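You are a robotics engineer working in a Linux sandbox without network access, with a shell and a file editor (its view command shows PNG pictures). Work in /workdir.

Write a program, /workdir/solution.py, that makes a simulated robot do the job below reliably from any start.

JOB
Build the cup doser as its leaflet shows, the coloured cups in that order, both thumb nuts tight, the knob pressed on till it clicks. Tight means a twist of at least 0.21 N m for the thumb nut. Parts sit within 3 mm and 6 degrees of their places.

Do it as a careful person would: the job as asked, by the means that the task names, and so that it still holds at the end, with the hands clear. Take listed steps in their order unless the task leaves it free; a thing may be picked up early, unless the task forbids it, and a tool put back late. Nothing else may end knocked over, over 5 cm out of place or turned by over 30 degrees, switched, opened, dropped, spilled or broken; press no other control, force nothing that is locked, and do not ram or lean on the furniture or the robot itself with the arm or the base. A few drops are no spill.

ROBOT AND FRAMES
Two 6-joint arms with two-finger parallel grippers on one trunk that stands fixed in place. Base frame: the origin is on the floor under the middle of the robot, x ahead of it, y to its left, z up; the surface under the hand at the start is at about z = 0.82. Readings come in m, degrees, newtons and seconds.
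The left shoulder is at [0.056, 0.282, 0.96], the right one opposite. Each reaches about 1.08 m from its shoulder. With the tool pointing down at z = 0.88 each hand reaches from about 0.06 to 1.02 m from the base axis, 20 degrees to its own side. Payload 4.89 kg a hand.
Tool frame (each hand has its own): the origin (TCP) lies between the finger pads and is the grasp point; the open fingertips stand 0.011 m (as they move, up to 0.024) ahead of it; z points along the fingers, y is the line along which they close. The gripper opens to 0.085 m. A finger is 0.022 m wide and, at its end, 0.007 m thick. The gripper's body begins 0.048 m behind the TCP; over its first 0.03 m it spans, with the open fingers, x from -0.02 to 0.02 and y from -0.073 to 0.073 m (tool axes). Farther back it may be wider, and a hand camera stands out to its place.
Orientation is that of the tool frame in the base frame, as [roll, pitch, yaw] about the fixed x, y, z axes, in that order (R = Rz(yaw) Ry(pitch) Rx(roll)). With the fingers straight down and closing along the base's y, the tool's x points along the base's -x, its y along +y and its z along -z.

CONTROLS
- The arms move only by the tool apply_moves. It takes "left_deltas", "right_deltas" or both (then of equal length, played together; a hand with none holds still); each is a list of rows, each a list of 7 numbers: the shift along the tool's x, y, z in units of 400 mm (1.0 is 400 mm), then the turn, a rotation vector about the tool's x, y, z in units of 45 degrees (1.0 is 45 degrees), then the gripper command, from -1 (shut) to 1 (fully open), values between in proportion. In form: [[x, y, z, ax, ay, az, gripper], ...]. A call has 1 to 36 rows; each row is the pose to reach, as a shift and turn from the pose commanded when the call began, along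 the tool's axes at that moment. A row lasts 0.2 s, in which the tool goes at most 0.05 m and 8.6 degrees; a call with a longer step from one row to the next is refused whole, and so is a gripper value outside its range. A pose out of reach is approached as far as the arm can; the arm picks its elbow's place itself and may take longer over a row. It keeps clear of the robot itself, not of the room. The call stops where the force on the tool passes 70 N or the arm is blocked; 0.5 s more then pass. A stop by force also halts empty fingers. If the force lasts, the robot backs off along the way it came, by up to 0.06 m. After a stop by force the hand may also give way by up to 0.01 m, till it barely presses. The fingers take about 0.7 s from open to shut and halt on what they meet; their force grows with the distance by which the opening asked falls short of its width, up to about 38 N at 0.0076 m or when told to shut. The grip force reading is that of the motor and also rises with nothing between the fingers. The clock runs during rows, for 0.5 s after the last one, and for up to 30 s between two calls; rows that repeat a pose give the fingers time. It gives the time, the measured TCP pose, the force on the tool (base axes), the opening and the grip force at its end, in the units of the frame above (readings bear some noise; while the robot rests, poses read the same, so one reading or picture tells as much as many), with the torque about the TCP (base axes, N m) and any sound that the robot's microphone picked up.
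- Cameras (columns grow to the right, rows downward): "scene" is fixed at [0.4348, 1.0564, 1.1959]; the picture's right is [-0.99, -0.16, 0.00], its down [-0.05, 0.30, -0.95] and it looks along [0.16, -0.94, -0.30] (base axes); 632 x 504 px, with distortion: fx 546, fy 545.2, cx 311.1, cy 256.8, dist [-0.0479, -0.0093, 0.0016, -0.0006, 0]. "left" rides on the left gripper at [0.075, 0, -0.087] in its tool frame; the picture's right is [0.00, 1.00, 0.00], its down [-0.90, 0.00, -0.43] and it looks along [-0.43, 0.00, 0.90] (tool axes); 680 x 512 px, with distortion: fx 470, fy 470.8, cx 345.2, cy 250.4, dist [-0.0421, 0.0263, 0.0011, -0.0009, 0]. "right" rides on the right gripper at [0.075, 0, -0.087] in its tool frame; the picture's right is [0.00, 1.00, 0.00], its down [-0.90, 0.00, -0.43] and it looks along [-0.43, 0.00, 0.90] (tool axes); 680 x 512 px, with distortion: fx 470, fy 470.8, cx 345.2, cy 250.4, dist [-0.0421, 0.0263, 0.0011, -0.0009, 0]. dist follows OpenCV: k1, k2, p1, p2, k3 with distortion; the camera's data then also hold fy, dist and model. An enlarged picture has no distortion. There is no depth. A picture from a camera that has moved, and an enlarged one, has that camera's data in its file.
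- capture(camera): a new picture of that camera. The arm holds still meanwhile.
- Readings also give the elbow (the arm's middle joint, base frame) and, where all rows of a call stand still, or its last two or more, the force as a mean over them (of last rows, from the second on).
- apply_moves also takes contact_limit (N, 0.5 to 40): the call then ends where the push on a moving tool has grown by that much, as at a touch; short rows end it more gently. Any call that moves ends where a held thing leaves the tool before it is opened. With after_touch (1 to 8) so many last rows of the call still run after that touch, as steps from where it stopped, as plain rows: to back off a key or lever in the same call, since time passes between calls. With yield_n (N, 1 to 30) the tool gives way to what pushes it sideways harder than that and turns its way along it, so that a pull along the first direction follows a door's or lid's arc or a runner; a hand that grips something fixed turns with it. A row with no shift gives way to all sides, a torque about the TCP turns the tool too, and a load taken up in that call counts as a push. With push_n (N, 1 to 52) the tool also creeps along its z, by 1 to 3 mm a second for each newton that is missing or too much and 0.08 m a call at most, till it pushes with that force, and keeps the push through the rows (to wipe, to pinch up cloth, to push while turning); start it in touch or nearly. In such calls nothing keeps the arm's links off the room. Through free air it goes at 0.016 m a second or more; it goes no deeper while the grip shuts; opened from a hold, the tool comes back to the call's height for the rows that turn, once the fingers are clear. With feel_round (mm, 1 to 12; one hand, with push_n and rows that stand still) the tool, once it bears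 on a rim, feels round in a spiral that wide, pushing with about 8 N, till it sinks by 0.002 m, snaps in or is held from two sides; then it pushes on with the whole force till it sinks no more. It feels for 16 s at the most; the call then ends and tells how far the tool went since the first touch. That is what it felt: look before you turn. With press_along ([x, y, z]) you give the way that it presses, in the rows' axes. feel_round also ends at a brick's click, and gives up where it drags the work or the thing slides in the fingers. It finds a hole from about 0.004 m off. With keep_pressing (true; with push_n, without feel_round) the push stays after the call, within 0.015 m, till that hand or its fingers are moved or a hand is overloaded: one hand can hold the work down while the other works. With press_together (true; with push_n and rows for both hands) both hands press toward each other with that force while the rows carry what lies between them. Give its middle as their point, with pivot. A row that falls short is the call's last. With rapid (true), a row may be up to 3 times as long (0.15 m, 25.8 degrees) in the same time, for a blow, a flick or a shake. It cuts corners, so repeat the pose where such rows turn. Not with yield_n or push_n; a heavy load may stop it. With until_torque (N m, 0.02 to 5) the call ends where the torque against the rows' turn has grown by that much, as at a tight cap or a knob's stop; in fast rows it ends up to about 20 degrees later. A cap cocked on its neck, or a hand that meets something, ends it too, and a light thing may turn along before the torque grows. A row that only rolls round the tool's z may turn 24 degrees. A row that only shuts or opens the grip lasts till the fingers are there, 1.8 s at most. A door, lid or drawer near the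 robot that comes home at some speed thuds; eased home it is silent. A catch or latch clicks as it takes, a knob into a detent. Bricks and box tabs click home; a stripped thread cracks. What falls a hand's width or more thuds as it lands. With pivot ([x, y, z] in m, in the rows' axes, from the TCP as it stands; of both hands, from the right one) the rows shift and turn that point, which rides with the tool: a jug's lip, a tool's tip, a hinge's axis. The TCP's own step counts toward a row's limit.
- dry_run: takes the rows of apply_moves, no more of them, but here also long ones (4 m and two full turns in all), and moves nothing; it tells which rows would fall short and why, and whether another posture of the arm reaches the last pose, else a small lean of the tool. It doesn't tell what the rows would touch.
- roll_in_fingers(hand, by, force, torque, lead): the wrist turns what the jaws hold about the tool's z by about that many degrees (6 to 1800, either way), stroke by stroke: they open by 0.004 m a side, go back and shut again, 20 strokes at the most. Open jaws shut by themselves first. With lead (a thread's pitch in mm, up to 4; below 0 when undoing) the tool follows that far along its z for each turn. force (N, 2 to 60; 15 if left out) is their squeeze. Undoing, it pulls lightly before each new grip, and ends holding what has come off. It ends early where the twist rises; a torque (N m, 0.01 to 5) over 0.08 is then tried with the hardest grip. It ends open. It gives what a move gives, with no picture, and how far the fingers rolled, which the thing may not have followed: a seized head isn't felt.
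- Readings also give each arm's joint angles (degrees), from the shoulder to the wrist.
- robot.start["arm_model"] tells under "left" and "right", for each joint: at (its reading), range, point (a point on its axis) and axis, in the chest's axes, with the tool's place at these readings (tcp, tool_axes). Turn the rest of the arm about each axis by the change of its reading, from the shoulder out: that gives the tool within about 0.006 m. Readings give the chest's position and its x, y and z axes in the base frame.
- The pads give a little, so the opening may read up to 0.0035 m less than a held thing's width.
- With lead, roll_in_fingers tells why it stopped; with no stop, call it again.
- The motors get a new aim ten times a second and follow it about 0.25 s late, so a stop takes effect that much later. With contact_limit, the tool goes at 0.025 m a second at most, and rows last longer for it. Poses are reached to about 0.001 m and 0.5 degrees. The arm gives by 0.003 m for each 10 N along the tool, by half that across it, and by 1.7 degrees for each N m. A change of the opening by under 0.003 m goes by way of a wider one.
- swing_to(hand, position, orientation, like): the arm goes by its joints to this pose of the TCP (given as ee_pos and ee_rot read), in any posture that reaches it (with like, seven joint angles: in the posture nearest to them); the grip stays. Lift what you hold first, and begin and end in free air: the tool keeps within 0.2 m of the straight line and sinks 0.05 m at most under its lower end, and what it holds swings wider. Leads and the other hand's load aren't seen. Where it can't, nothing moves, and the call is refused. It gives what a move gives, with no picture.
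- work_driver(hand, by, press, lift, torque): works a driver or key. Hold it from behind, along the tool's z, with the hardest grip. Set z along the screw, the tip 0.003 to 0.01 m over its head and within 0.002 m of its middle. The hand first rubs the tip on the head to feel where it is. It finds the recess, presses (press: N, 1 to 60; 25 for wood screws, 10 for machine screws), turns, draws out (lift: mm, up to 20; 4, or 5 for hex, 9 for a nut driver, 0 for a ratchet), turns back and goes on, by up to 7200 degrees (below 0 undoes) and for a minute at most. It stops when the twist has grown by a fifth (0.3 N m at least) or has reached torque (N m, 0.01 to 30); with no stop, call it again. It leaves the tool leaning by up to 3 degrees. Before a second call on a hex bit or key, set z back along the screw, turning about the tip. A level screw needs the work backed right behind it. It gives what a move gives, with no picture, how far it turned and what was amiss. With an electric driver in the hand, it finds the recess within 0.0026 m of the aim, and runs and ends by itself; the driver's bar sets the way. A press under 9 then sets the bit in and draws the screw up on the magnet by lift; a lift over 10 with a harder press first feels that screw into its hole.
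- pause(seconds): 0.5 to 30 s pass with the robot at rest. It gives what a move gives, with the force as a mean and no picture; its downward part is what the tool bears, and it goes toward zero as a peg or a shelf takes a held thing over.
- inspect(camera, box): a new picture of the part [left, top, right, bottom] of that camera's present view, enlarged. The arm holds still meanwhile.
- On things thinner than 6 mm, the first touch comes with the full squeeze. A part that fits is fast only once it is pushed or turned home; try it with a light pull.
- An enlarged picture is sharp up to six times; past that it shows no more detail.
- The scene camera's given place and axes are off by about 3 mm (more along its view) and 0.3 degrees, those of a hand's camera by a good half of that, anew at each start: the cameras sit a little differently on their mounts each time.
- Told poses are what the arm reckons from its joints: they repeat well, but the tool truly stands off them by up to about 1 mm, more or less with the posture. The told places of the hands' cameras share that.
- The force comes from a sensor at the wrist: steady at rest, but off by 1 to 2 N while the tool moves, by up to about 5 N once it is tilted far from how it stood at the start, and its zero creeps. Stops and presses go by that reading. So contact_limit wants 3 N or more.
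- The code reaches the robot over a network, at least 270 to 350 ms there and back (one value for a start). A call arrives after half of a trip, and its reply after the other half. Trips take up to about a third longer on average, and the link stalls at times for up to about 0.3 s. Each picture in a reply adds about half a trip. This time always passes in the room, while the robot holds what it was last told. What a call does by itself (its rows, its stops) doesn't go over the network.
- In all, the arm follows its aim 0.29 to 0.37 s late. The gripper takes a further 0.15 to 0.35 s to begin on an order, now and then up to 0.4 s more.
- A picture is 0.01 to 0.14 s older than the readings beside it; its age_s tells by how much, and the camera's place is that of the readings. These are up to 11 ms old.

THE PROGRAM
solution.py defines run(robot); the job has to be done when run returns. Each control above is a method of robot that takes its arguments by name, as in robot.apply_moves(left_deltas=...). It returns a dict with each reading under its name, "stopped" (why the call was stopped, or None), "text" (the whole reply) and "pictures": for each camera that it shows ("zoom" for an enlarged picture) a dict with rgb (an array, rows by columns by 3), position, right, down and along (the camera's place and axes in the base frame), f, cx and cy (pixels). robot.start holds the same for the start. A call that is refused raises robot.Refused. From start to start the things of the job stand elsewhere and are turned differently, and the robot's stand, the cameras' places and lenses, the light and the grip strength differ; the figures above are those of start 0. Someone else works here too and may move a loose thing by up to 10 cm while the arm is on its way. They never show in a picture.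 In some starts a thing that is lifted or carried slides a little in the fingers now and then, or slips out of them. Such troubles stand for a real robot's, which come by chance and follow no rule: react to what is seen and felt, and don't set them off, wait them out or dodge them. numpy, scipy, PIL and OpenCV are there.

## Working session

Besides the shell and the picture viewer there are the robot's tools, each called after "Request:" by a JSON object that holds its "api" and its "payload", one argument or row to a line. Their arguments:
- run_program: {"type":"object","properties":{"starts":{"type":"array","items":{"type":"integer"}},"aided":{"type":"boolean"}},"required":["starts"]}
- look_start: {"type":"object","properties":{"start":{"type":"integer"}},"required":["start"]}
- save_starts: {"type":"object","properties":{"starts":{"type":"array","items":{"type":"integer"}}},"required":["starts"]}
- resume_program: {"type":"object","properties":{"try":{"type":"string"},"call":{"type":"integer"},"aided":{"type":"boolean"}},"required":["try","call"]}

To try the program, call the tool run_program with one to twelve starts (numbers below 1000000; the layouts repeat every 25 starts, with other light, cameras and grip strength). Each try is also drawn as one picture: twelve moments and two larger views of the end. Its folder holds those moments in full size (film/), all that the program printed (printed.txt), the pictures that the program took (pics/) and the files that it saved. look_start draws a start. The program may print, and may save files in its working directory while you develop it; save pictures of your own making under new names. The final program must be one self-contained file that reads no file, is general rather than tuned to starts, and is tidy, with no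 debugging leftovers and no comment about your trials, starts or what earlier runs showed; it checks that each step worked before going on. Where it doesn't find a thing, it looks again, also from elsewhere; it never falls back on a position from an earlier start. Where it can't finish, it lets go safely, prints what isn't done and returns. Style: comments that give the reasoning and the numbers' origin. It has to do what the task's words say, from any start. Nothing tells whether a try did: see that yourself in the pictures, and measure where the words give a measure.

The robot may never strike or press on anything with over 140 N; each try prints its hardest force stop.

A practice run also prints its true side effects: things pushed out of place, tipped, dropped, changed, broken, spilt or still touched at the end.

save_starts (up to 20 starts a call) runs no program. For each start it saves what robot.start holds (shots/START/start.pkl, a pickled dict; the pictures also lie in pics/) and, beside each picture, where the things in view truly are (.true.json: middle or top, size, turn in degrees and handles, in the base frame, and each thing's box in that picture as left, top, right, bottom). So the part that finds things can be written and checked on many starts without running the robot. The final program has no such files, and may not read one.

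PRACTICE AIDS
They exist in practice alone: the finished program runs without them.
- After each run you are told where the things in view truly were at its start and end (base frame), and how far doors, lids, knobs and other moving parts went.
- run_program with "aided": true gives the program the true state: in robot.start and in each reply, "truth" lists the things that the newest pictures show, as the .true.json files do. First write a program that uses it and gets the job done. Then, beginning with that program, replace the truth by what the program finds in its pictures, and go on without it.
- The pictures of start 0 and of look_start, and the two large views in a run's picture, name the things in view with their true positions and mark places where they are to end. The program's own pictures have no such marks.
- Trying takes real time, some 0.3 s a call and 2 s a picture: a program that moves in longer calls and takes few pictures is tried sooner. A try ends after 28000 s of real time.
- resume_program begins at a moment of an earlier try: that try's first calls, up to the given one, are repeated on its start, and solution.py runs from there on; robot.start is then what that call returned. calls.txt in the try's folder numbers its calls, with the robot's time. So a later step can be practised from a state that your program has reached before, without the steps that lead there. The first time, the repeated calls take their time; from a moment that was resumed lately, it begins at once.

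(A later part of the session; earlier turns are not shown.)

Request:
{"api": "run_program", "payload": {
  "starts": [187,188,189,190,191,192,193,194,225,226,234,235]
}}

```text
start 187: the program ran to its end; ended at 1325 s after 445 calls; force stops 0; side effects: none; picture: runs/036_start187/film.png
truly, at the start (base frame, m): brass collar middle [0.507, 0.346, 0.839], turned 93.0 degrees; cup wheel middle [0.646, 0.315, 0.845], turned -90.0 degrees; green dose cup middle [0.522, -0.225, 0.85], turned 98.0 degrees; yellow dose cup middle [0.592, -0.162, 0.85], turned -90.0 degrees; red dose cup middle [0.641, -0.225, 0.85], turned -4.0 degrees; green dose cup middle [0.544, -0.383, 0.834], turned 161.0 degrees; yellow dose cup middle [0.768, -0.165, 0.84], turned 163.0 degrees; red dose cup middle [0.756, -0.237, 0.84], turned 118.0 degrees; blue bridge middle [0.696, 0.09, 0.846], turned -90.0 degrees; feed throat middle [0.712, -0.351, 0.852], turned 87.0 degrees; black spacer middle [0.513, 0.514, 0.855], turned 10.0 degrees; black spacer middle [0.738, 0.528, 0.846], turned -92.0 degrees; thumb nut middle [0.601, -0.375, 0.828], turned -53.0 degrees; thumb nut middle [0.574, -0.099, 0.838], turned -44.0 degrees; spindle knob middle [0.753, 0.426, 0.831], turned -75.0 degrees; gauge plunger middle [0.8, -0.45, 1.096], slid to -0.0 (shut 0.0, open 0.045)
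truly, at the end (base frame, m): cup wheel middle [0.57, 0.09, 0.879], turned -90.0 degrees; green dose cup middle [0.57, 0.139, 0.866], turned 60.0 degrees; yellow dose cup middle [0.528, 0.114, 0.866], turned -86.0 degrees; red dose cup middle [0.612, 0.114, 0.866], turned -4.0 degrees; green dose cup middle [0.57, 0.042, 0.866], turned -143.0 degrees; yellow dose cup middle [0.612, 0.067, 0.866], turned 158.0 degrees; red dose cup middle [0.529, 0.066, 0.866], turned 120.0 degrees; blue bridge middle [0.57, 0.09, 0.901], turned -90.0 degrees; feed throat middle [0.57, 0.042, 0.921], turned 107.0 degrees; black spacer middle [0.57, 0.194, 0.871], turned 5.0 degrees; black spacer middle [0.57, -0.015, 0.871], turned -92.0 degrees; thumb nut middle [0.57, -0.015, 0.913], turned -20.0 degrees; thumb nut middle [0.57, 0.195, 0.913], turned -58.0 degrees; spindle knob middle [0.57, 0.09, 0.917], turned -79.0 degrees; check scale tare button middle [0.499, -0.735, 0.839], slid to -0.0 (shut 0.0, open 0.002)
truly, parts that move: gauge plunger slides from 0 (shut) to 45 (open) mm: -0 at the start, -0 to -0 on the way, -0 at the end; reset button slides from 0 (shut) to 4 (open) mm: -0 at the start, -0 to -0 on the way, -0 at the end; check scale tare button slides from 0 (shut) to 2 (open) mm: -0 at the start, -0 to -0 on the way, -0 at the end
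Trying again: the fingers did not close on the thumb nut as they should
The doser is built.

start 188: the program ran to its end; ended at 1305 s after 424 calls; force stops 0; side effects: none; picture: runs/036_start188/film.png
truly, at the start (base frame, m): brass collar middle [0.789, 0.517, 0.834], turned -1.0 degrees; cup wheel middle [0.696, 0.415, 0.845], turned -90.0 degrees; green dose cup middle [0.653, 0.013, 0.85], turned -115.0 degrees; yellow dose cup middle [0.687, -0.229, 0.85], turned 136.0 degrees; red dose cup middle [0.591, -0.078, 0.85], turned 171.0 degrees; green dose cup middle [0.663, -0.082, 0.85], turned 142.0 degrees; yellow dose cup middle [0.557, -0.221, 0.85], turned -67.0 degrees; red dose cup middle [0.8, 0.041, 0.84], turned -79.0 degrees; blue bridge middle [0.746, 0.19, 0.846], turned -90.0 degrees; feed throat middle [0.758, -0.205, 0.862], turned -18.0 degrees; black spacer middle [0.609, 0.586, 0.855], turned -121.0 degrees; black spacer middle [0.82, 0.354, 0.846], turned -8.0 degrees; thumb nut middle [0.597, -0.136, 0.838], turned 73.0 degrees; thumb nut middle [0.784, -0.078, 0.833], turned 101.0 degrees; spindle knob middle [0.554, 0.404, 0.841], turned 55.0 degrees; doser base middle [0.62, 0.19, 0.875], turned -90.0 degrees
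truly, at the end (base frame, m): cup wheel middle [0.62, 0.19, 0.879], turned -90.0 degrees; green dose cup middle [0.62, 0.237, 0.866], turned -133.0 degrees; red dose cup middle [0.579, 0.166, 0.866], turned 168.0 degrees; green dose cup middle [0.62, 0.143, 0.866], turned 102.0 degrees; yellow dose cup middle [0.577, 0.214, 0.866], turned -63.0 degrees; red dose cup middle [0.661, 0.215, 0.866], turned -79.0 degrees; blue bridge middle [0.62, 0.19, 0.901], turned -90.0 degrees; feed throat middle [0.62, 0.142, 0.921], turned 6.0 degrees; black spacer middle [0.619, 0.085, 0.871], turned -116.0 degrees; black spacer middle [0.62, 0.296, 0.871], turned 7.0 degrees; thumb nut middle [0.62, 0.085, 0.913], turned 49.0 degrees; thumb nut middle [0.62, 0.295, 0.913], turned 85.0 degrees; spindle knob middle [0.62, 0.19, 0.917], turned 54.0 degrees; check scale tare button middle [0.549, -0.635, 0.839], slid to -0.0 (shut 0.0, open 0.002)
truly, parts that move: reset button slides from 0 (shut) to 4 (open) mm: -0 at the start, -0 to -0 on the way, -0 at the end; outfeed guard slides from 0 (shut) to 380 (open) mm: 0 at the start, 0 to 0 on the way, 0 at the end; check scale tare button slides from 0 (shut) to 2 (open) mm: -0 at the start, -0 to -0 on the way, -0 at the end
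The doser is built.

start 189: the program ran to its end; ended at 1326 s after 439 calls; force stops 0; side effects: none; picture: runs/036_start189/film.png
truly, at the start (base frame, m): brass collar middle [0.599, 0.473, 0.839], turned -101.0 degrees; cup wheel middle [0.797, 0.431, 0.845], turned 162.0 degrees; green dose cup middle [0.617, -0.131, 0.85], turned 162.0 degrees; yellow dose cup middle [0.734, -0.123, 0.85], turned 122.0 degrees; red dose cup middle [0.619, -0.257, 0.84], turned -141.0 degrees; green dose cup middle [0.732, -0.185, 0.85], turned 42.0 degrees; yellow dose cup middle [0.844, -0.146, 0.84], turned 170.0 degrees; red dose cup middle [0.753, -0.253, 0.84], turned -63.0 degrees; blue bridge middle [0.796, 0.19, 0.846], turned -90.0 degrees; feed throat middle [0.838, -0.225, 0.852], turned 32.0 degrees; black spacer middle [0.661, 0.548, 0.855], turned -105.0 degrees; black spacer middle [0.793, 0.656, 0.83], turned -177.0 degrees; thumb nut middle [0.684, -0.264, 0.828], turned 98.0 degrees; thumb nut middle [0.64, 0.017, 0.838], turned -32.0 degrees; spindle knob middle [0.682, 0.588, 0.841], turned 85.0 degrees; gauge plunger middle [0.9, -0.35, 1.096], slid to -0.0 (shut 0.0, open 0.045)
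truly, at the end (base frame, m): cup wheel middle [0.67, 0.19, 0.879], turned 151.0 degrees; green dose cup middle [0.669, 0.238, 0.866], turned 122.0 degrees; yellow dose cup middle [0.627, 0.214, 0.866], turned 126.0 degrees; red dose cup middle [0.628, 0.166, 0.866], turned -136.0 degrees; green dose cup middle [0.67, 0.142, 0.866], turned -3.0 degrees; yellow dose cup middle [0.711, 0.167, 0.866], turned 126.0 degrees; red dose cup middle [0.71, 0.215, 0.866], turned -73.0 degrees; blue bridge middle [0.67, 0.191, 0.901], turned -90.0 degrees; feed throat middle [0.67, 0.143, 0.921], turned 51.0 degrees; black spacer middle [0.67, 0.295, 0.871], turned -106.0 degrees; black spacer middle [0.669, 0.085, 0.871], turned 108.0 degrees; thumb nut middle [0.67, 0.085, 0.913], turned -11.0 degrees; thumb nut middle [0.67, 0.295, 0.913], turned -74.0 degrees; spindle knob middle [0.67, 0.19, 0.917], turned 87.0 degrees
truly, parts that move: gauge plunger slides from 0 (shut) to 45 (open) mm: -0 at the start, -0 to -0 on the way, -0 at the end; reset button slides from 0 (shut) to 4 (open) mm: -0 at the start, -0 to -0 on the way, -0 at the end
The doser is built.

start 190: the program ran to its end; ended at 1655 s after 556 calls; force stops 0; side effects: none; picture: runs/036_start190/film.png
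truly, at the start (base frame, m): brass collar middle [0.632, 0.426, 0.839], turned -61.0 degrees; cup wheel middle [0.746, 0.315, 0.845], turned -90.0 degrees; green dose cup middle [0.615, -0.321, 0.85], turned -33.0 degrees; yellow dose cup middle [0.877, -0.086, 0.84], turned 7.0 degrees; red dose cup middle [0.838, -0.203, 0.84], turned -54.0 degrees; green dose cup middle [0.598, -0.144, 0.85], turned 3.0 degrees; yellow dose cup middle [0.733, -0.375, 0.84], turned -56.0 degrees; red dose cup middle [0.781, -0.223, 0.85], turned 155.0 degrees; blue bridge middle [0.796, 0.09, 0.846], turned -90.0 degrees; feed throat middle [0.712, -0.152, 0.862], turned 133.0 degrees; black spacer middle [0.863, 0.498, 0.846], turned 121.0 degrees; black spacer middle [0.71, 0.545, 0.846], turned -134.0 degrees; thumb nut middle [0.841, -0.063, 0.834], turned -87.0 degrees; thumb nut middle [0.614, -0.265, 0.838], turned -95.0 degrees; spindle knob middle [0.87, 0.416, 0.831], turned -45.0 degrees; doser base middle [0.67, 0.09, 0.875], turned -90.0 degrees
truly, at the end (base frame, m): cup wheel middle [0.67, 0.09, 0.879], turned -91.0 degrees; green dose cup middle [0.669, 0.043, 0.866], turned -72.0 degrees; yellow dose cup middle [0.628, 0.114, 0.866], turned 7.0 degrees; red dose cup middle [0.711, 0.114, 0.866], turned -58.0 degrees; green dose cup middle [0.671, 0.139, 0.866], turned -40.0 degrees; yellow dose cup middle [0.71, 0.066, 0.866], turned -73.0 degrees; red dose cup middle [0.628, 0.067, 0.866], turned 159.0 degrees; blue bridge middle [0.67, 0.09, 0.901], turned -90.0 degrees; feed throat middle [0.671, 0.042, 0.921], turned 153.0 degrees; black spacer middle [0.669, -0.015, 0.871], turned 119.0 degrees; black spacer middle [0.671, 0.195, 0.871], turned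 -138.0 degrees; thumb nut middle [0.67, 0.195, 0.913], turned 33.0 degrees; thumb nut middle [0.67, -0.015, 0.913], turned -118.0 degrees; spindle knob middle [0.67, 0.09, 0.917], turned 159.0 degrees
truly, parts that move: reset button slides from 0 (shut) to 4 (open) mm: -0 at the start, -0 to -0 on the way, -0 at the end; gauge plunger slides from 0 (shut) to 45 (open) mm: -0 at the start, -0 to -0 on the way, -0 at the end
Trying again: the collar slipped out of the fingers
Trying again: the fingers did not close on the thumb nut as they should
The doser is built.

start 191: the program ran to its end; ended at 1277 s after 433 calls; force stops 0; side effects: none; picture: runs/036_start191/film.png
truly, at the start (base frame, m): brass collar middle [0.53, 0.355, 0.839], turned -90.0 degrees; cup wheel middle [0.646, 0.365, 0.845], turned -90.0 degrees; green dose cup middle [0.725, -0.087, 0.85], turned -146.0 degrees; yellow dose cup middle [0.758, 0.13, 0.84], turned -144.0 degrees; red dose cup middle [0.753, 0.046, 0.84], turned -15.0 degrees; green dose cup middle [0.537, -0.104, 0.85], turned 100.0 degrees; yellow dose cup middle [0.594, -0.313, 0.84], turned -2.0 degrees; red dose cup middle [0.628, -0.046, 0.85], turned -112.0 degrees; blue bridge middle [0.696, 0.14, 0.846], turned -90.0 degrees; feed throat middle [0.679, -0.194, 0.862], turned -24.0 degrees; black spacer middle [0.626, 0.489, 0.855], turned 17.0 degrees; thumb nut middle [0.536, -0.301, 0.83], turned 93.0 degrees; thumb nut middle [0.601, -0.171, 0.838], turned -23.0 degrees; spindle knob middle [0.74, 0.479, 0.831], turned -169.0 degrees; gauge plunger middle [0.8, -0.4, 1.096], slid to -0.0 (shut 0.0, open 0.045); doser base middle [0.57, 0.14, 0.875], turned -90.0 degrees
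truly, at the end (base frame, m): cup wheel middle [0.57, 0.14, 0.879], turned -91.0 degrees; green dose cup middle [0.569, 0.092, 0.866], turned 176.0 degrees; yellow dose cup middle [0.529, 0.164, 0.866], turned -145.0 degrees; red dose cup middle [0.612, 0.163, 0.866], turned -14.0 degrees; green dose cup middle [0.571, 0.188, 0.866], turned 58.0 degrees; yellow dose cup middle [0.611, 0.115, 0.866], turned -3.0 degrees; red dose cup middle [0.528, 0.116, 0.866], turned -112.0 degrees; blue bridge middle [0.57, 0.14, 0.901], turned -90.0 degrees; feed throat middle [0.57, 0.092, 0.921], turned -1.0 degrees; black spacer middle [0.57, 0.035, 0.871], turned 81.0 degrees; black spacer middle [0.571, 0.245, 0.871], turned 18.0 degrees; thumb nut middle [0.569, 0.035, 0.913], turned 1.0 degrees; thumb nut middle [0.57, 0.245, 0.913], turned -49.0 degrees; spindle knob middle [0.57, 0.14, 0.917], turned -167.0 degrees; check scale tare button middle [0.499, -0.685, 0.839], slid to -0.0 (shut 0.0, open 0.002)
truly, parts that move: gauge plunger slides from 0 (shut) to 45 (open) mm: -0 at the start, -0 to -0 on the way, -0 at the end; reset button slides from 0 (shut) to 4 (open) mm: -0 at the start, -0 to -0 on the way, -0 at the end; outfeed guard slides from 0 (shut) to 380 (open) mm: 0 at the start, 0 to 0 on the way, 0 at the end; emergency stop button slides from 0 (shut) to 8 (open) mm: 0 at the start, 0 to 0 on the way, 0 at the end; check scale tare button slides from 0 (shut) to 2 (open) mm: -0 at the start, -0 to -0 on the way, -0 at the end
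The doser is built.

start 192: the program ran to its end; ended at 1543 s after 501 calls; force stops 0; side effects: none; picture: runs/036_start192/film.png
truly, at the start (base frame, m): brass collar middle [0.856, 0.309, 0.829], turned -8.0 degrees; cup wheel middle [0.744, 0.388, 0.845], turned 175.0 degrees; green dose cup middle [0.729, -0.243, 0.85], turned -74.0 degrees; yellow dose cup middle [0.824, -0.317, 0.85], turned -176.0 degrees; red dose cup middle [0.721, -0.119, 0.85], turned -100.0 degrees; green dose cup middle [0.634, -0.069, 0.85], turned -175.0 degrees; yellow dose cup middle [0.871, -0.126, 0.834], turned 81.0 degrees; red dose cup middle [0.629, -0.258, 0.85], turned -12.0 degrees; blue bridge middle [0.796, 0.09, 0.846], turned -90.0 degrees; feed throat middle [0.71, -0.335, 0.862], turned 106.0 degrees; black spacer middle [0.599, 0.481, 0.855], turned -174.0 degrees; black spacer middle [0.609, 0.392, 0.855], turned 49.0 degrees; thumb nut middle [0.643, -0.369, 0.828], turned 119.0 degrees; thumb nut middle [0.847, -0.268, 0.828], turned -18.0 degrees; spindle knob middle [0.848, 0.161, 0.831], turned 29.0 degrees; doser base middle [0.67, 0.09, 0.875], turned -90.0 degrees
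truly, at the end (base frame, m): cup wheel middle [0.67, 0.09, 0.879], turned 149.0 degrees; green dose cup middle [0.67, 0.042, 0.866], turned -114.0 degrees; yellow dose cup middle [0.712, 0.065, 0.866], turned -176.0 degrees; red dose cup middle [0.712, 0.112, 0.866], turned -93.0 degrees; green dose cup middle [0.672, 0.137, 0.866], turned 126.0 degrees; yellow dose cup middle [0.629, 0.114, 0.866], turned -141.0 degrees; red dose cup middle [0.628, 0.066, 0.866], turned -63.0 degrees; blue bridge middle [0.67, 0.089, 0.901], turned -90.0 degrees; feed throat middle [0.67, 0.041, 0.921], turned 124.0 degrees; black spacer middle [0.67, -0.015, 0.871], turned -178.0 degrees; black spacer middle [0.67, 0.194, 0.871], turned 46.0 degrees; thumb nut middle [0.67, -0.015, 0.913], turned -24.0 degrees; thumb nut middle [0.67, 0.195, 0.913], turned -99.0 degrees; spindle knob middle [0.67, 0.09, 0.917], turned 29.0 degrees
truly, parts that move: reset button slides from 0 (shut) to 4 (open) mm: -0 at the start, -0 to -0 on the way, -0 at the end; outfeed guard slides from 0 (shut) to 380 (open) mm: 0 at the start, 0 to 0 on the way, 0 at the end
Trying again: the red cup has moved
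Trying again: the thumb nut slipped out of the fingers
The doser is built.

start 193: the program ran to its end; ended at 1553 s after 497 calls; force stops 0; side effects: none; picture: runs/036_start193/film.png
truly, at the start (base frame, m): brass collar middle [0.709, 0.487, 0.839], turned 172.0 degrees; cup wheel middle [0.796, 0.315, 0.845], turned -90.0 degrees; green dose cup middle [0.921, -0.176, 0.84], turned 100.0 degrees; yellow dose cup middle [0.81, -0.432, 0.84], turned 173.0 degrees; red dose cup middle [0.717, -0.218, 0.85], turned -150.0 degrees; green dose cup middle [0.645, -0.112, 0.85], turned -91.0 degrees; yellow dose cup middle [0.947, -0.29, 0.84], turned -11.0 degrees; red dose cup middle [0.712, -0.381, 0.84], turned -155.0 degrees; blue bridge middle [0.846, 0.09, 0.846], turned -90.0 degrees; feed throat middle [0.788, -0.249, 0.862], turned 169.0 degrees; black spacer middle [0.704, 0.427, 0.855], turned 99.0 degrees; black spacer middle [0.902, 0.171, 0.846], turned 19.0 degrees; thumb nut middle [0.855, -0.148, 0.838], turned -32.0 degrees; thumb nut middle [0.742, -0.316, 0.838], turned 6.0 degrees; spindle knob middle [0.913, 0.392, 0.831], turned 43.0 degrees; doser base middle [0.72, 0.09, 0.875], turned -90.0 degrees
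truly, at the end (base frame, m): cup wheel middle [0.72, 0.09, 0.879], turned -89.0 degrees; green dose cup middle [0.721, 0.043, 0.866], turned 64.0 degrees; yellow dose cup middle [0.761, 0.067, 0.866], turned -111.0 degrees; red dose cup middle [0.761, 0.115, 0.866], turned -145.0 degrees; green dose cup middle [0.719, 0.139, 0.866], turned -129.0 degrees; yellow dose cup middle [0.678, 0.114, 0.866], turned 54.0 degrees; red dose cup middle [0.679, 0.065, 0.866], turned -154.0 degrees; blue bridge middle [0.72, 0.089, 0.901], turned -90.0 degrees; feed throat middle [0.721, 0.042, 0.921], turned -168.0 degrees; black spacer middle [0.72, -0.015, 0.871], turned 94.0 degrees; black spacer middle [0.721, 0.195, 0.871], turned 10.0 degrees; thumb nut middle [0.72, 0.195, 0.913], turned -62.0 degrees; thumb nut middle [0.72, -0.015, 0.913], turned -27.0 degrees; spindle knob middle [0.72, 0.09, 0.917], turned 42.0 degrees
truly, parts that move: reset button slides from 0 (shut) to 4 (open) mm: -0 at the start, -0 to -0 on the way, -0 at the end; gauge plunger slides from 0 (shut) to 45 (open) mm: -0 at the start, -0 to -0 on the way, -0 at the end
The doser is built.

start 194: the program ran to its end; ended at 1421 s after 476 calls; force stops 0; side effects: none; picture: runs/036_start194/film.png
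truly, at the start (base frame, m): brass collar middle [0.724, 0.473, 0.839], turned -150.0 degrees; cup wheel middle [0.746, 0.365, 0.845], turned -90.0 degrees; green dose cup middle [0.611, -0.035, 0.85], turned -63.0 degrees; yellow dose cup middle [0.762, -0.163, 0.85], turned -149.0 degrees; red dose cup middle [0.823, -0.037, 0.85], turned 18.0 degrees; green dose cup middle [0.758, -0.268, 0.85], turned 70.0 degrees; yellow dose cup middle [0.887, -0.08, 0.84], turned -55.0 degrees; red dose cup middle [0.848, -0.205, 0.834], turned -102.0 degrees; blue bridge middle [0.796, 0.14, 0.846], turned -90.0 degrees; feed throat middle [0.672, -0.303, 0.852], turned -10.0 degrees; black spacer middle [0.641, 0.562, 0.855], turned 56.0 degrees; black spacer middle [0.87, 0.281, 0.846], turned 102.0 degrees; thumb nut middle [0.627, -0.166, 0.838], turned 44.0 degrees; thumb nut middle [0.76, -0.02, 0.838], turned -88.0 degrees; spindle knob middle [0.634, 0.445, 0.841], turned 60.0 degrees; gauge plunger middle [0.9, -0.4, 1.096], slid to -0.0 (shut 0.0, open 0.045)
truly, at the end (base frame, m): cup wheel middle [0.67, 0.14, 0.879], turned -91.0 degrees; green dose cup middle [0.67, 0.188, 0.866], turned -112.0 degrees; yellow dose cup middle [0.628, 0.165, 0.866], turned -149.0 degrees; red dose cup middle [0.712, 0.164, 0.866], turned 21.0 degrees; green dose cup middle [0.668, 0.093, 0.866], turned 30.0 degrees; yellow dose cup middle [0.71, 0.116, 0.866], turned -40.0 degrees; red dose cup middle [0.627, 0.117, 0.866], turned 87.0 degrees; blue bridge middle [0.669, 0.139, 0.901], turned -90.0 degrees; feed throat middle [0.67, 0.092, 0.921], turned 13.0 degrees; black spacer middle [0.67, 0.035, 0.871], turned 56.0 degrees; black spacer middle [0.67, 0.245, 0.871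], turned 107.0 degrees; thumb nut middle [0.67, 0.035, 0.913], turned 17.0 degrees; thumb nut middle [0.67, 0.245, 0.913], turned -107.0 degrees; spindle knob middle [0.67, 0.14, 0.917], turned 64.0 degrees
truly, parts that move: gauge plunger slides from 0 (shut) to 45 (open) mm: -0 at the start, -0 to -0 on the way, -0 at the end; reset button slides from 0 (shut) to 4 (open) mm: -0 at the start, -0 to -0 on the way, -0 at the end
Trying again: the green cup has moved
Trying again: the bridge slipped out of the fingers
The doser is built.

start 225: the program ran to its end; ended at 1345 s after 465 calls; force stops 0; side effects: none; picture: runs/036_start225/film.png
truly, at the start (base frame, m): brass collar middle [0.549, 0.547, 0.839], turned -142.0 degrees; cup wheel middle [0.696, 0.415, 0.845], turned -90.0 degrees; green dose cup middle [0.626, -0.109, 0.85], turned -90.0 degrees; yellow dose cup middle [0.728, -0.28, 0.84], turned -93.0 degrees; red dose cup middle [0.555, -0.158, 0.85], turned 176.0 degrees; green dose cup middle [0.562, -0.079, 0.85], turned 101.0 degrees; yellow dose cup middle [0.687, -0.165, 0.85], turned 177.0 degrees; red dose cup middle [0.798, -0.103, 0.834], turned 91.0 degrees; blue bridge middle [0.746, 0.19, 0.846], turned -90.0 degrees; feed throat middle [0.825, -0.012, 0.852], turned 90.0 degrees; black spacer middle [0.832, 0.443, 0.846], turned 77.0 degrees; black spacer middle [0.574, 0.442, 0.855], turned -62.0 degrees; thumb nut middle [0.679, -0.101, 0.838], turned 13.0 degrees; thumb nut middle [0.57, 0.002, 0.838], turned 83.0 degrees; spindle knob middle [0.836, 0.489, 0.831], turned 39.0 degrees; doser base middle [0.62, 0.19, 0.875], turned -90.0 degrees
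truly, at the end (base frame, m): cup wheel middle [0.62, 0.19, 0.879], turned -89.0 degrees; green dose cup middle [0.62, 0.142, 0.866], turned -129.0 degrees; yellow dose cup middle [0.661, 0.167, 0.866], turned -90.0 degrees; red dose cup middle [0.578, 0.166, 0.866], turned 179.0 degrees; green dose cup middle [0.619, 0.237, 0.866], turned 62.0 degrees; yellow dose cup middle [0.577, 0.213, 0.866], turned -178.0 degrees; red dose cup middle [0.661, 0.215, 0.866], turned 177.0 degrees; blue bridge middle [0.62, 0.19, 0.901], turned -90.0 degrees; feed throat middle [0.62, 0.142, 0.921], turned 111.0 degrees; black spacer middle [0.62, 0.085, 0.871], turned 81.0 degrees; black spacer middle [0.62, 0.295, 0.871], turned -61.0 degrees; thumb nut middle [0.62, 0.085, 0.913], turned -18.0 degrees; thumb nut middle [0.62, 0.295, 0.913], turned 57.0 degrees; spindle knob middle [0.62, 0.19, 0.917], turned 42.0 degrees; check scale tare button middle [0.549, -0.635, 0.839], slid to -0.0 (shut 0.0, open 0.002)
truly, parts that move: reset button slides from 0 (shut) to 4 (open) mm: -0 at the start, -0 to -0 on the way, -0 at the end; outfeed guard slides from 0 (shut) to 380 (open) mm: 0 at the start, 0 to 0 on the way, 0 at the end; check scale tare button slides from 0 (shut) to 2 (open) mm: -0 at the start, -0 to -0 on the way, -0 at the end
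The doser is built.

start 226: the program ran to its end; ended at 1408 s after 497 calls; force stops 0; side effects: none; picture: runs/036_start226/film.png
truly, at the start (base frame, m): brass collar middle [0.909, 0.322, 0.829], turned 131.0 degrees; cup wheel middle [0.796, 0.415, 0.845], turned -90.0 degrees; green dose cup middle [0.646, -0.173, 0.85], turned 79.0 degrees; yellow dose cup middle [0.788, -0.115, 0.85], turned -54.0 degrees; red dose cup middle [0.88, -0.254, 0.84], turned -121.0 degrees; green dose cup middle [0.763, -0.265, 0.834], turned 2.0 degrees; yellow dose cup middle [0.824, -0.22, 0.85], turned 12.0 degrees; red dose cup middle [0.899, -0.151, 0.84], turned -43.0 degrees; blue bridge middle [0.846, 0.19, 0.846], turned -90.0 degrees; feed throat middle [0.922, -0.033, 0.852], turned -127.0 degrees; black spacer middle [0.688, 0.355, 0.855], turned -140.0 degrees; black spacer middle [0.666, 0.504, 0.855], turned -92.0 degrees; thumb nut middle [0.763, 0.03, 0.838], turned 129.0 degrees; thumb nut middle [0.908, 0.059, 0.828], turned 128.0 degrees; spindle knob middle [0.73, 0.678, 0.833], turned -40.0 degrees; doser base middle [0.72, 0.19, 0.875], turned -90.0 degrees
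truly, at the end (base frame, m): cup wheel middle [0.72, 0.191, 0.879], turned -91.0 degrees; green dose cup middle [0.721, 0.238, 0.866], turned 127.0 degrees; yellow dose cup middle [0.678, 0.215, 0.866], turned -57.0 degrees; red dose cup middle [0.679, 0.167, 0.866], turned -89.0 degrees; green dose cup middle [0.72, 0.142, 0.866], turned 138.0 degrees; yellow dose cup middle [0.76, 0.166, 0.866], turned 18.0 degrees; red dose cup middle [0.762, 0.215, 0.866], turned -38.0 degrees; blue bridge middle [0.721, 0.19, 0.901], turned -90.0 degrees; feed throat middle [0.72, 0.142, 0.921], turned -95.0 degrees; black spacer middle [0.721, 0.295, 0.871], turned -117.0 degrees; black spacer middle [0.72, 0.086, 0.871], turned -92.0 degrees; thumb nut middle [0.721, 0.295, 0.913], turned 162.0 degrees; thumb nut middle [0.72, 0.085, 0.913], turned 108.0 degrees; spindle knob middle [0.72, 0.19, 0.917], turned -72.0 degrees
truly, parts that move: reset button slides from 0 (shut) to 4 (open) mm: -0 at the start, -0 to -0 on the way, -0 at the end; outfeed guard slides from 0 (shut) to 380 (open) mm: 0 at the start, 0 to 0 on the way, 0 at the end
The doser is built.

start 234: the program ran to its end; ended at 1431 s after 473 calls; force stops 0; side effects: none; picture: runs/036_start234/film.png
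truly, at the start (base frame, m): brass collar middle [0.705, 0.539, 0.839], turned 34.0 degrees; cup wheel middle [0.796, 0.365, 0.845], turned -90.0 degrees; green dose cup middle [0.923, -0.163, 0.84], turned -119.0 degrees; yellow dose cup middle [0.735, -0.065, 0.85], turned -127.0 degrees; red dose cup middle [0.914, 0.194, 0.84], turned 112.0 degrees; green dose cup middle [0.709, -0.203, 0.85], turned -48.0 degrees; yellow dose cup middle [0.795, -0.334, 0.84], turned -15.0 degrees; red dose cup middle [0.72, -0.325, 0.84], turned 41.0 degrees; blue bridge middle [0.846, 0.14, 0.846], turned -90.0 degrees; feed throat middle [0.755, -0.259, 0.851], turned -73.0 degrees; black spacer middle [0.678, 0.411, 0.855], turned 42.0 degrees; black spacer middle [0.825, 0.549, 0.855], turned 28.0 degrees; thumb nut middle [0.885, -0.244, 0.832], turned 65.0 degrees; thumb nut middle [0.893, -0.056, 0.828], turned -61.0 degrees; spindle knob middle [0.921, 0.446, 0.831], turned -9.0 degrees; doser base middle [0.72, 0.14, 0.875], turned -90.0 degrees
truly, at the end (base frame, m): cup wheel middle [0.72, 0.14, 0.879], turned -91.0 degrees; green dose cup middle [0.718, 0.092, 0.866], turned -170.0 degrees; yellow dose cup middle [0.678, 0.164, 0.866], turned -126.0 degrees; red dose cup middle [0.762, 0.163, 0.866], turned 108.0 degrees; green dose cup middle [0.72, 0.187, 0.866], turned -49.0 degrees; yellow dose cup middle [0.76, 0.114, 0.866], turned -15.0 degrees; red dose cup middle [0.677, 0.116, 0.866], turned 0.0 degrees; blue bridge middle [0.72, 0.139, 0.901], turned -90.0 degrees; feed throat middle [0.721, 0.091, 0.921], turned -8.0 degrees; black spacer middle [0.72, 0.244, 0.871], turned 38.0 degrees; black spacer middle [0.72, 0.034, 0.871], turned 30.0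 degrees; thumb nut middle [0.72, 0.035, 0.913], turned -148.0 degrees; thumb nut middle [0.72, 0.245, 0.913], turned -89.0 degrees; spindle knob middle [0.72, 0.14, 0.917], turned -8.0 degrees
truly, parts that move: reset button slides from 0 (shut) to 4 (open) mm: -0 at the start, -0 to -0 on the way, -0 at the end; gauge plunger slides from 0 (shut) to 45 (open) mm: -0 at the start, -0 to -0 on the way, -0 at the end
Trying again: no free way for the right hand
Trying again: no free way for the right hand
Trying again: no free way for the right hand
Trying again: no free way for the right hand
Trying again: no free way for the right hand
The doser is built.

start 235: the program ran to its end; ended at 1306 s after 433 calls; force stops 0; side effects: none; picture: runs/036_start235/film.png
truly, at the start (base frame, m): brass collar middle [0.617, 0.417, 0.839], turned 93.0 degrees; cup wheel middle [0.746, 0.365, 0.845], turned -90.0 degrees; green dose cup middle [0.856, -0.052, 0.84], turned 66.0 degrees; yellow dose cup middle [0.729, -0.266, 0.85], turned 33.0 degrees; red dose cup middle [0.598, -0.032, 0.85], turned -151.0 degrees; green dose cup middle [0.863, 0.132, 0.84], turned 148.0 degrees; yellow dose cup middle [0.753, -0.168, 0.85], turned 112.0 degrees; red dose cup middle [0.847, -0.113, 0.84], turned 149.0 degrees; blue bridge middle [0.796, 0.14, 0.846], turned -90.0 degrees; feed throat middle [0.843, -0.251, 0.852], turned 134.0 degrees; black spacer middle [0.791, 0.485, 0.855], turned -47.0 degrees; black spacer middle [0.665, 0.555, 0.855], turned 80.0 degrees; thumb nut middle [0.728, -0.094, 0.838], turned -121.0 degrees; thumb nut middle [0.652, -0.316, 0.828], turned 118.0 degrees; spindle knob middle [0.601, 0.365, 0.841],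 turned 109.0 degrees; doser base middle [0.67, 0.14, 0.875], turned -90.0 degrees
truly, at the end (base frame, m): cup wheel middle [0.67, 0.14, 0.879], turned -89.0 degrees; green dose cup middle [0.67, 0.093, 0.866], turned 24.0 degrees; yellow dose cup middle [0.712, 0.116, 0.866], turned 35.0 degrees; red dose cup middle [0.711, 0.165, 0.866], turned -150.0 degrees; green dose cup middle [0.67, 0.187, 0.866], turned 107.0 degrees; yellow dose cup middle [0.629, 0.164, 0.866], turned 113.0 degrees; red dose cup middle [0.629, 0.116, 0.866], turned 111.0 degrees; blue bridge middle [0.67, 0.139, 0.901], turned -90.0 degrees; feed throat middle [0.67, 0.092, 0.921], turned 152.0 degrees; black spacer middle [0.67, 0.245, 0.871], turned -44.0 degrees; black spacer middle [0.67, 0.035, 0.871], turned 77.0 degrees; thumb nut middle [0.67, 0.245, 0.913], turned -143.0 degrees; thumb nut middle [0.67, 0.035, 0.913], turned 177.0 degrees; spindle knob middle [0.67, 0.14, 0.917], turned 114.0 degrees
truly, parts that move: reset button slides from 0 (shut) to 4 (open) mm: -0 at the start, -0 to -0 on the way, -0 at the end; gauge plunger slides from 0 (shut) to 45 (open) mm: -0 at the start, -0 to -0 on the way, -0 at the end
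The doser is built.
```

View /workdir/runs/036_start234/film.png

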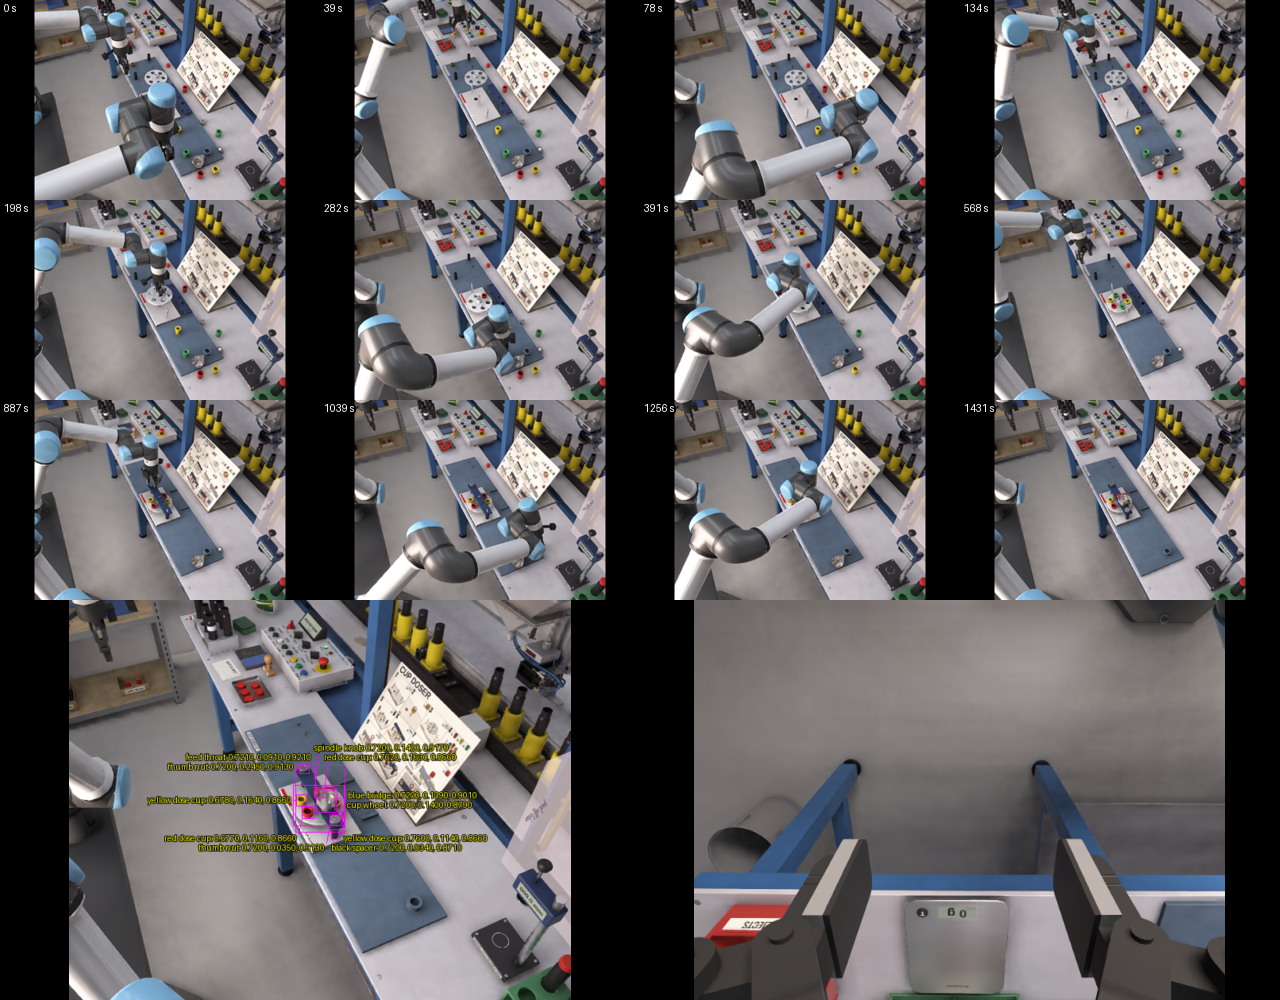

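```bash
cd /workdir && ls runs/036_start234 && cat runs/036_start234/printed.txt && awk '{printf "%s:%s:%s ", $1,$2,substr($4,1,4)} NR%12==0{print ""}' runs/036_start234/calls.txt; sed -n 280,375p src/h_job.py
```

```text
calls.txt
film
film.png
pics
printed.txt
solution.py
Trying again: no free way for the right hand
Trying again: no free way for the right hand
Trying again: no free way for the right hand
Trying again: no free way for the right hand
Trying again: no free way for the right hand
The doser is built.
1:3.6:appl 2:6.4:appl 3:6.8:capt 4:10.5:appl 5:10.9:capt 6:15.1:appl 7:15.4:capt 8:19.8:appl 9:20.2:capt 10:24.6:appl 11:24.9:capt 12:27.7:appl 
13:28.1:capt 14:30.5:appl 15:30.8:capt 16:33.2:appl 17:33.5:capt 18:35.9:appl 19:36.3:capt 20:38.7:appl 21:39.0:capt 22:41.4:appl 23:41.8:capt 24:46.3:appl 
25:51.7:appl 26:52.0:capt 27:56.0:appl 28:56.4:capt 29:60.8:appl 30:61.2:capt 31:66.4:appl 32:66.8:capt 33:69.4:appl 34:69.7:capt 35:72.1:appl 36:72.5:capt 
37:74.8:appl 38:75.2:capt 39:77.5:appl 40:77.9:capt 41:80.3:appl 42:80.7:capt 43:83.0:appl 44:83.4:capt 45:117.9:appl 46:121.5:appl 47:121.8:insp 48:126.4:appl 
49:126.8:insp 50:131.8:appl 51:132.2:capt 52:134.3:appl 53:136.9:appl 54:139.0:appl 55:141.2:appl 56:146.2:appl 57:146.5:capt 58:148.8:appl 59:150.5:appl 60:152.3:appl 
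61:157.0:appl 62:157.4:capt 63:160.0:appl 64:162.3:appl 65:162.7:capt 66:167.0:appl 67:167.3:capt 68:171.9:appl 69:172.3:capt 70:178.3:appl 71:178.7:capt 72:180.9:appl 
73:183.7:appl 74:185.8:appl 75:188.0:appl 76:192.0:appl 77:192.3:capt 78:194.7:appl 79:196.4:appl 80:198.2:appl 81:202.1:appl 82:202.4:capt 83:204.9:appl 84:207.2:appl 
85:207.6:capt 86:211.3:appl 87:211.6:insp 88:216.2:appl 89:216.6:insp 90:224.2:appl 91:224.6:capt 92:226.8:appl 93:229.5:appl 94:231.6:appl 95:233.8:appl 96:236.8:appl 
97:237.1:capt 98:239.4:appl 99:241.2:appl 100:242.9:appl 101:245.7:appl 102:246.0:capt 103:248.7:appl 104:251.1:appl 105:251.4:capt 106:256.6:appl 107:261.1:appl 108:261.5:insp 
109:266.1:appl 110:266.4:insp 111:276.3:appl 112:276.7:capt 113:278.8:appl 114:281.6:appl 115:283.8:appl 116:285.9:appl 117:291.8:appl 118:292.1:capt 119:294.4:appl 120:296.2:appl 
121:297.9:appl 122:300.7:appl 123:301.0:capt 124:303.4:appl 125:305.7:appl 126:306.1:capt 127:309.2:appl 128:309.5:insp 129:314.1:appl 130:314.4:insp 131:322.9:appl 132:323.2:capt 
133:325.4:appl 134:328.2:appl 135:330.3:appl 136:332.4:appl 137:336.9:appl 138:337.2:capt 139:339.5:appl 140:341.3:appl 141:343.1:appl 142:345.8:appl 143:346.1:capt 144:348.9:appl 
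145:351.3:appl 146:351.6:capt 147:355.9:appl 148:356.3:insp 149:360.9:appl 150:361.2:insp 151:367.4:appl 152:367.7:capt 153:370.0:appl 154:372.6:appl 155:374.5:appl 156:376.6:appl 
157:382.3:appl 158:382.6:capt 159:387.0:appl 160:388.8:appl 161:390.5:appl 162:393.3:appl 163:393.6:capt 164:396.0:appl 165:398.4:appl 166:398.7:capt 167:402.8:appl 168:403.1:insp 
169:407.7:appl 170:408.1:insp 171:414.6:appl 172:414.9:capt 173:417.1:appl 174:419.7:appl 175:421.8:appl 176:424.0:appl 177:428.8:appl 178:429.2:capt 179:431.6:appl 180:433.3:appl 
181:435.1:appl 182:437.8:appl 183:438.2:capt 184:441.0:appl 185:443.3:appl 186:443.7:capt 187:447.7:appl 188:448.1:insp 189:452.6:appl 190:453.0:insp 191:460.1:appl 192:460.5:capt 
193:462.6:appl 194:465.2:appl 195:467.1:appl 196:469.3:appl 197:474.3:appl 198:474.7:capt 199:477.1:appl 200:478.9:appl 201:480.6:appl 202:483.4:appl 203:483.8:capt 204:486.7:appl 
205:489.1:appl 206:489.4:capt 207:495.7:appl 208:500.3:appl 209:500.7:capt 210:505.3:appl 211:505.6:capt 212:537.7:appl 213:538.0:capt 214:540.2:appl 215:542.8:appl 216:545.1:appl 
217:546.6:appl 218:548.6:appl 219:550.9:appl 220:554.1:appl 221:554.5:capt 222:559.0:appl 223:559.4:capt 224:563.2:appl 225:563.5:insp 226:568.1:appl 227:568.4:insp 228:573.8:appl 
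229:574.1:capt 230:576.3:appl 231:579.0:appl 232:581.6:appl 233:583.7:appl 234:587.1:appl 235:587.5:capt 236:589.8:appl 237:591.5:appl 238:593.2:appl 239:598.0:appl 240:598.3:capt 
241:601.0:appl 242:603.3:appl 243:603.6:capt 244:607.2:appl 245:607.6:insp 246:612.2:appl 247:612.5:insp 248:619.4:appl 249:619.8:capt 250:621.9:appl 251:624.5:appl 252:626.8:appl 
253:629.0:appl 254:634.9:appl 255:635.2:capt 256:637.6:appl 257:639.4:appl 258:641.1:appl 259:645.9:appl 260:646.3:capt 261:648.9:appl 262:651.2:appl 263:651.6:capt 264:655.0:appl 
265:655.3:capt 266:659.9:appl 267:660.2:capt 268:666.3:appl 269:666.6:capt 270:668.8:appl 271:671.6:appl 272:673.7:appl 273:675.9:appl 274:679.1:appl 275:679.5:capt 276:681.7:appl 
277:683.5:appl 278:685.2:appl 279:687.8:appl 280:688.1:capt 281:690.7:appl 282:693.1:appl 283:693.4:capt 284:698.4:appl 285:698.7:insp 286:703.3:appl 287:703.6:insp 288:709.4:appl 
289:709.8:capt 290:711.9:appl 291:714.7:appl 292:717.0:appl 293:719.2:appl 294:723.6:appl 295:723.9:capt 296:726.2:appl 297:728.0:appl 298:729.7:appl 299:731.6:appl 300:732.0:capt 
301:734.2:appl 302:736.5:appl 303:736.9:capt 304:739.3:appl 305:741.4:appl 306:743.2:appl 307:744.9:appl 308:746.7:appl 309:811.9:roll 310:816.6:appl 311:818.4:appl 312:820.1:appl 
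313:821.9:appl 314:887.4:roll 315:892.1:appl 316:893.9:appl 317:895.6:appl 318:910.8:roll 319:912.0:appl 320:912.3:capt 321:914.4:appl 322:916.1:appl 323:917.9:appl 324:920.0:appl 
325:921.8:appl 326:923.5:appl 327:925.3:appl 328:927.0:appl 329:928.8:appl 330:930.5:appl 331:932.5:appl 332:934.6:appl 333:939.0:appl 334:944.0:appl 335:944.4:insp 336:948.9:appl 
337:949.3:insp 338:955.7:appl 339:957.7:appl 340:958.1:insp 341:962.6:appl 342:963.0:insp 343:969.3:appl 344:971.4:appl 345:971.7:insp 346:976.3:appl 347:976.7:insp 348:983.0:appl 
349:985.0:appl 350:985.3:insp 351:989.9:appl 352:990.3:insp 353:996.7:appl 354:999.0:appl 355:999.4:insp 356:1004.0:appl 357:1004.3:insp 358:1010.8:appl 359:1013.1:appl 360:1013.5:insp 
361:1018.0:appl 362:1018.4:insp 363:1027.6:appl 364:1031.3:appl 365:1031.7:capt 366:1033.9:appl 367:1036.4:appl 368:1038.6:appl 369:1040.7:appl 370:1048.3:appl 371:1053.2:appl 372:1053.6:capt 
373:1055.9:appl 374:1058.0:appl 375:1059.9:appl 376:1062.2:appl 377:1066.2:appl 378:1066.5:insp 379:1071.1:appl 380:1071.5:insp 381:1077.5:appl 382:1077.9:capt 383:1080.1:appl 384:1082.8:appl 
385:1084.8:appl 386:1087.0:appl 387:1090.2:appl 388:1090.5:capt 389:1092.7:appl 390:1094.5:appl 391:1096.2:appl 392:1098.3:appl 393:1098.7:capt 394:1100.9:appl 395:1103.2:appl 396:1103.6:capt 
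397:1105.6:appl 398:1108.1:appl 399:1109.9:appl 400:1111.6:appl 401:1113.4:appl 402:1179.5:roll 403:1181.2:appl 404:1186.4:appl 405:1187.9:appl 406:1189.7:appl 407:1191.4:appl 408:1255.7:roll 
409:1257.5:appl 410:1262.6:appl 411:1264.2:appl 412:1265.9:appl 413:1267.7:appl 414:1283.7:roll 415:1286.1:appl 416:1286.4:capt 417:1291.9:appl 418:1293.5:appl 419:1295.2:appl 420:1297.0:appl 
421:1299.1:appl 422:1300.9:appl 423:1302.6:appl 424:1304.6:appl 425:1306.7:appl 426:1311.9:appl 427:1316.5:appl 428:1316.8:insp 429:1321.4:appl 430:1321.8:insp 431:1326.5:appl 432:1326.9:capt 
433:1329.0:appl 434:1331.6:appl 435:1333.8:appl 436:1335.9:appl 437:1340.5:appl 438:1340.8:capt 439:1343.2:appl 440:1344.9:appl 441:1346.7:appl 442:1349.0:appl 443:1349.3:capt 444:1351.3:appl 
445:1353.7:appl 446:1354.0:capt 447:1358.8:appl 448:1363.0:appl 449:1363.3:insp 450:1367.9:appl 451:1368.3:insp 452:1378.0:appl 453:1378.3:capt 454:1380.5:appl 455:1383.1:appl 456:1385.2:appl 
457:1387.4:appl 458:1394.3:appl 459:1394.7:capt 460:1397.0:appl 461:1398.7:appl 462:1400.5:appl 463:1402.8:appl 464:1403.2:capt 465:1405.8:appl 466:1408.2:appl 467:1408.5:capt 468:1414.2:appl 
469:1418.6:appl 470:1419.0:capt 471:1423.5:appl 472:1423.9:capt 473:1430.9:appl         others, axes = self.bench.things(part), arm.T[:3, :3]
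        pads = carry(arm.T, [0, 0, fingertip(arm.gap) - 8 * MM])

        # The pads hold it centred and square; it can only slide and swivel between them.
        across, spin = unit(np.cross(axes[:, 1], pads - picture.eye)), 0.3 if part.shape is BRIDGE else 3

        def tried(slide, swivel, slack, swell):
            start = nudged(part.T, np.concatenate([slide * MM * across, np.radians(swivel) * axes[:, 1]]), pads)
            thing = fit(Thing(part.shape, start), [picture], (*slack, spin), axes, others, swell=swell)
            return edge_share(thing, [picture], others)[0], thing

        # The apparent size tells the distance to 2 mm only, so it is believed only if the part has slid.
        share, thing = tried(0, 0, (0.6, 1, 1.2, 0.4, 2), 0.04)
        if share < 0.6:
            found = [tried(slide, swivel, (2.5, 1, 2.5, 0.4, 4), 0.012)
                     for slide in range(-12, 13, 3) for swivel in (-24, -12, 0, 12, 24)]
            share, thing = max([(share + 0.08, thing), *found], key=lambda item: item[0])
            log('slid?', '%.2f' % share)
        log('in hand', 'share %.2f' % share, (axes.T @ (thing.middle - part.middle) / MM).round(1), (axes.T @ Rotation.from_matrix(thing.T[:3, :3] @ part.T[:3, :3].T).as_rotvec(degrees=True)).round(1))
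        show([picture], [thing], others)
        if share < 0.3:
            return None
        arm.grasp, part.T = inverse(arm.T) @ thing.T, thing.T
        return picture

    @staticmethod
    def let_go(arm):
        """Open the fingers a little and draw them straight off the part."""
        arm.load = None
        arm.grip(arm.gap + 2 * MM + RELEASE)
        arm.move(shifted(arm.T, 0.045 * way_in(arm.T)), pace=0.015)

    def set_down(self, arm, goal):
        part = arm.load
        self.travel(arm, shifted(goal @ inverse(arm.grasp), 0.03 * UP))
        if self.measure_load(arm):
            goal = squared(part.T, goal)
            arm.move(shifted(goal @ inverse(arm.grasp), 8 * MM * UP), pace=0.01)
        arm.move(shifted(arm.T, (goal[2, 3] - part.T[2, 3] - 5 * MM) * UP), pace=0.003, contact_limit=4)
        log('down', arm.reply['stopped'] and 'touch', ((part.T[:3, 3] - goal[:3, 3]) / MM).round(1), arm.force.round(1))
        self.let_go(arm)

    def recover(self):
        """After a mishap: get the hands free and clear."""
        for arm in self.arms:
            if arm.load:
                self.lift(arm)
                self.set_down(arm, plan_set_aside(self.bench, arm))
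            elif arm.T[2, 3] < self.bench.at(0, 0, 130)[2]:
                if arm.opening == 0 and arm.gap > 4 * MM:
                    arm.grip(arm.gap + 2 * MM + RELEASE)
                arm.move(shifted(arm.T, 0.05 * way_in(arm.T)), pace=0.015)

    # ------------------------------------------------------------ building

    def built(self, *kinds):
        return [part for part in self.bench.built if part.shape in kinds]

    def askew(self, kind):
        """By how much the wheel or the bridge is turned from its place."""
        return wrapped(heading(self.built(kind)[0].T) - heading(self.bench.base.T), kind.period)

    def about_spindle(self, degrees):
        return self.bench.base.T @ pose(axes=turn('z', degrees)) @ inverse(self.bench.base.T)

    def read_wheel(self, pictures):
        """Measure how the wheel stands with its cups; it turns freely."""
        turning = self.built(WHEEL, *CUP.values())
        rest = [thing for thing in self.bench.things() if thing not in turning]

        def tried(angle):
            things = [Thing(part.shape, self.about_spindle(angle) @ part.T) for part in turning]
            fit(things[0], pictures, (0.7, 0.7, 0.5, 0.2, 0.2, 3), others=rest + things, reach=2.5 * MM,
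                riders=things[1:])
            shares, counts = zip(*(edge_share(thing, pictures, rest + things) for thing in things))
            return np.dot(shares, counts) / max(sum(counts), 1), things

        share, things = tried(0)
        if share < 0.7:  # its rim and hub fit at any angle and give a share of about a half
            share, things = max([(share + 0.05, things), *map(tried, range(-28, 29, 4))], key=lambda item: item[0])
        for part, thing in zip(turning, things):
            part.T = thing.T
        log('wheel', ((things[0].T[:3, 3] - self.bench.base.T[:3, 3]) / MM).round(2), 'askew %.2f' % self.askew(WHEEL), 'share %.2f' % share)

    def seat(self, step, picture=None):
        """Where a step's part is to end. A picture taken close by tells it better than the memory."""
        base, others = Thing(BASE, self.bench.base.T), self.bench.things()[1:]
        carrier = WHEEL if step.kind in CUP.values() else BRIDGE if step.kind is THROAT else None
        if not carrier:
            if picture:
                fit(base, [picture], (0.6, 0.6, 0.5, 0.02, 0.02, 0.05), others=others, reach=1.5 * MM)
                log('base', ((base.T[:3, 3] - self.bench.base.T[:3, 3]) / MM).round(2), '%.2f %d' % edge_share(base, [picture], others))
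            return base.T @ pose(step.place)
        thing = self.built(carrier)[0]
        if picture and carrier is WHEEL:
            self.read_wheel([picture])
```

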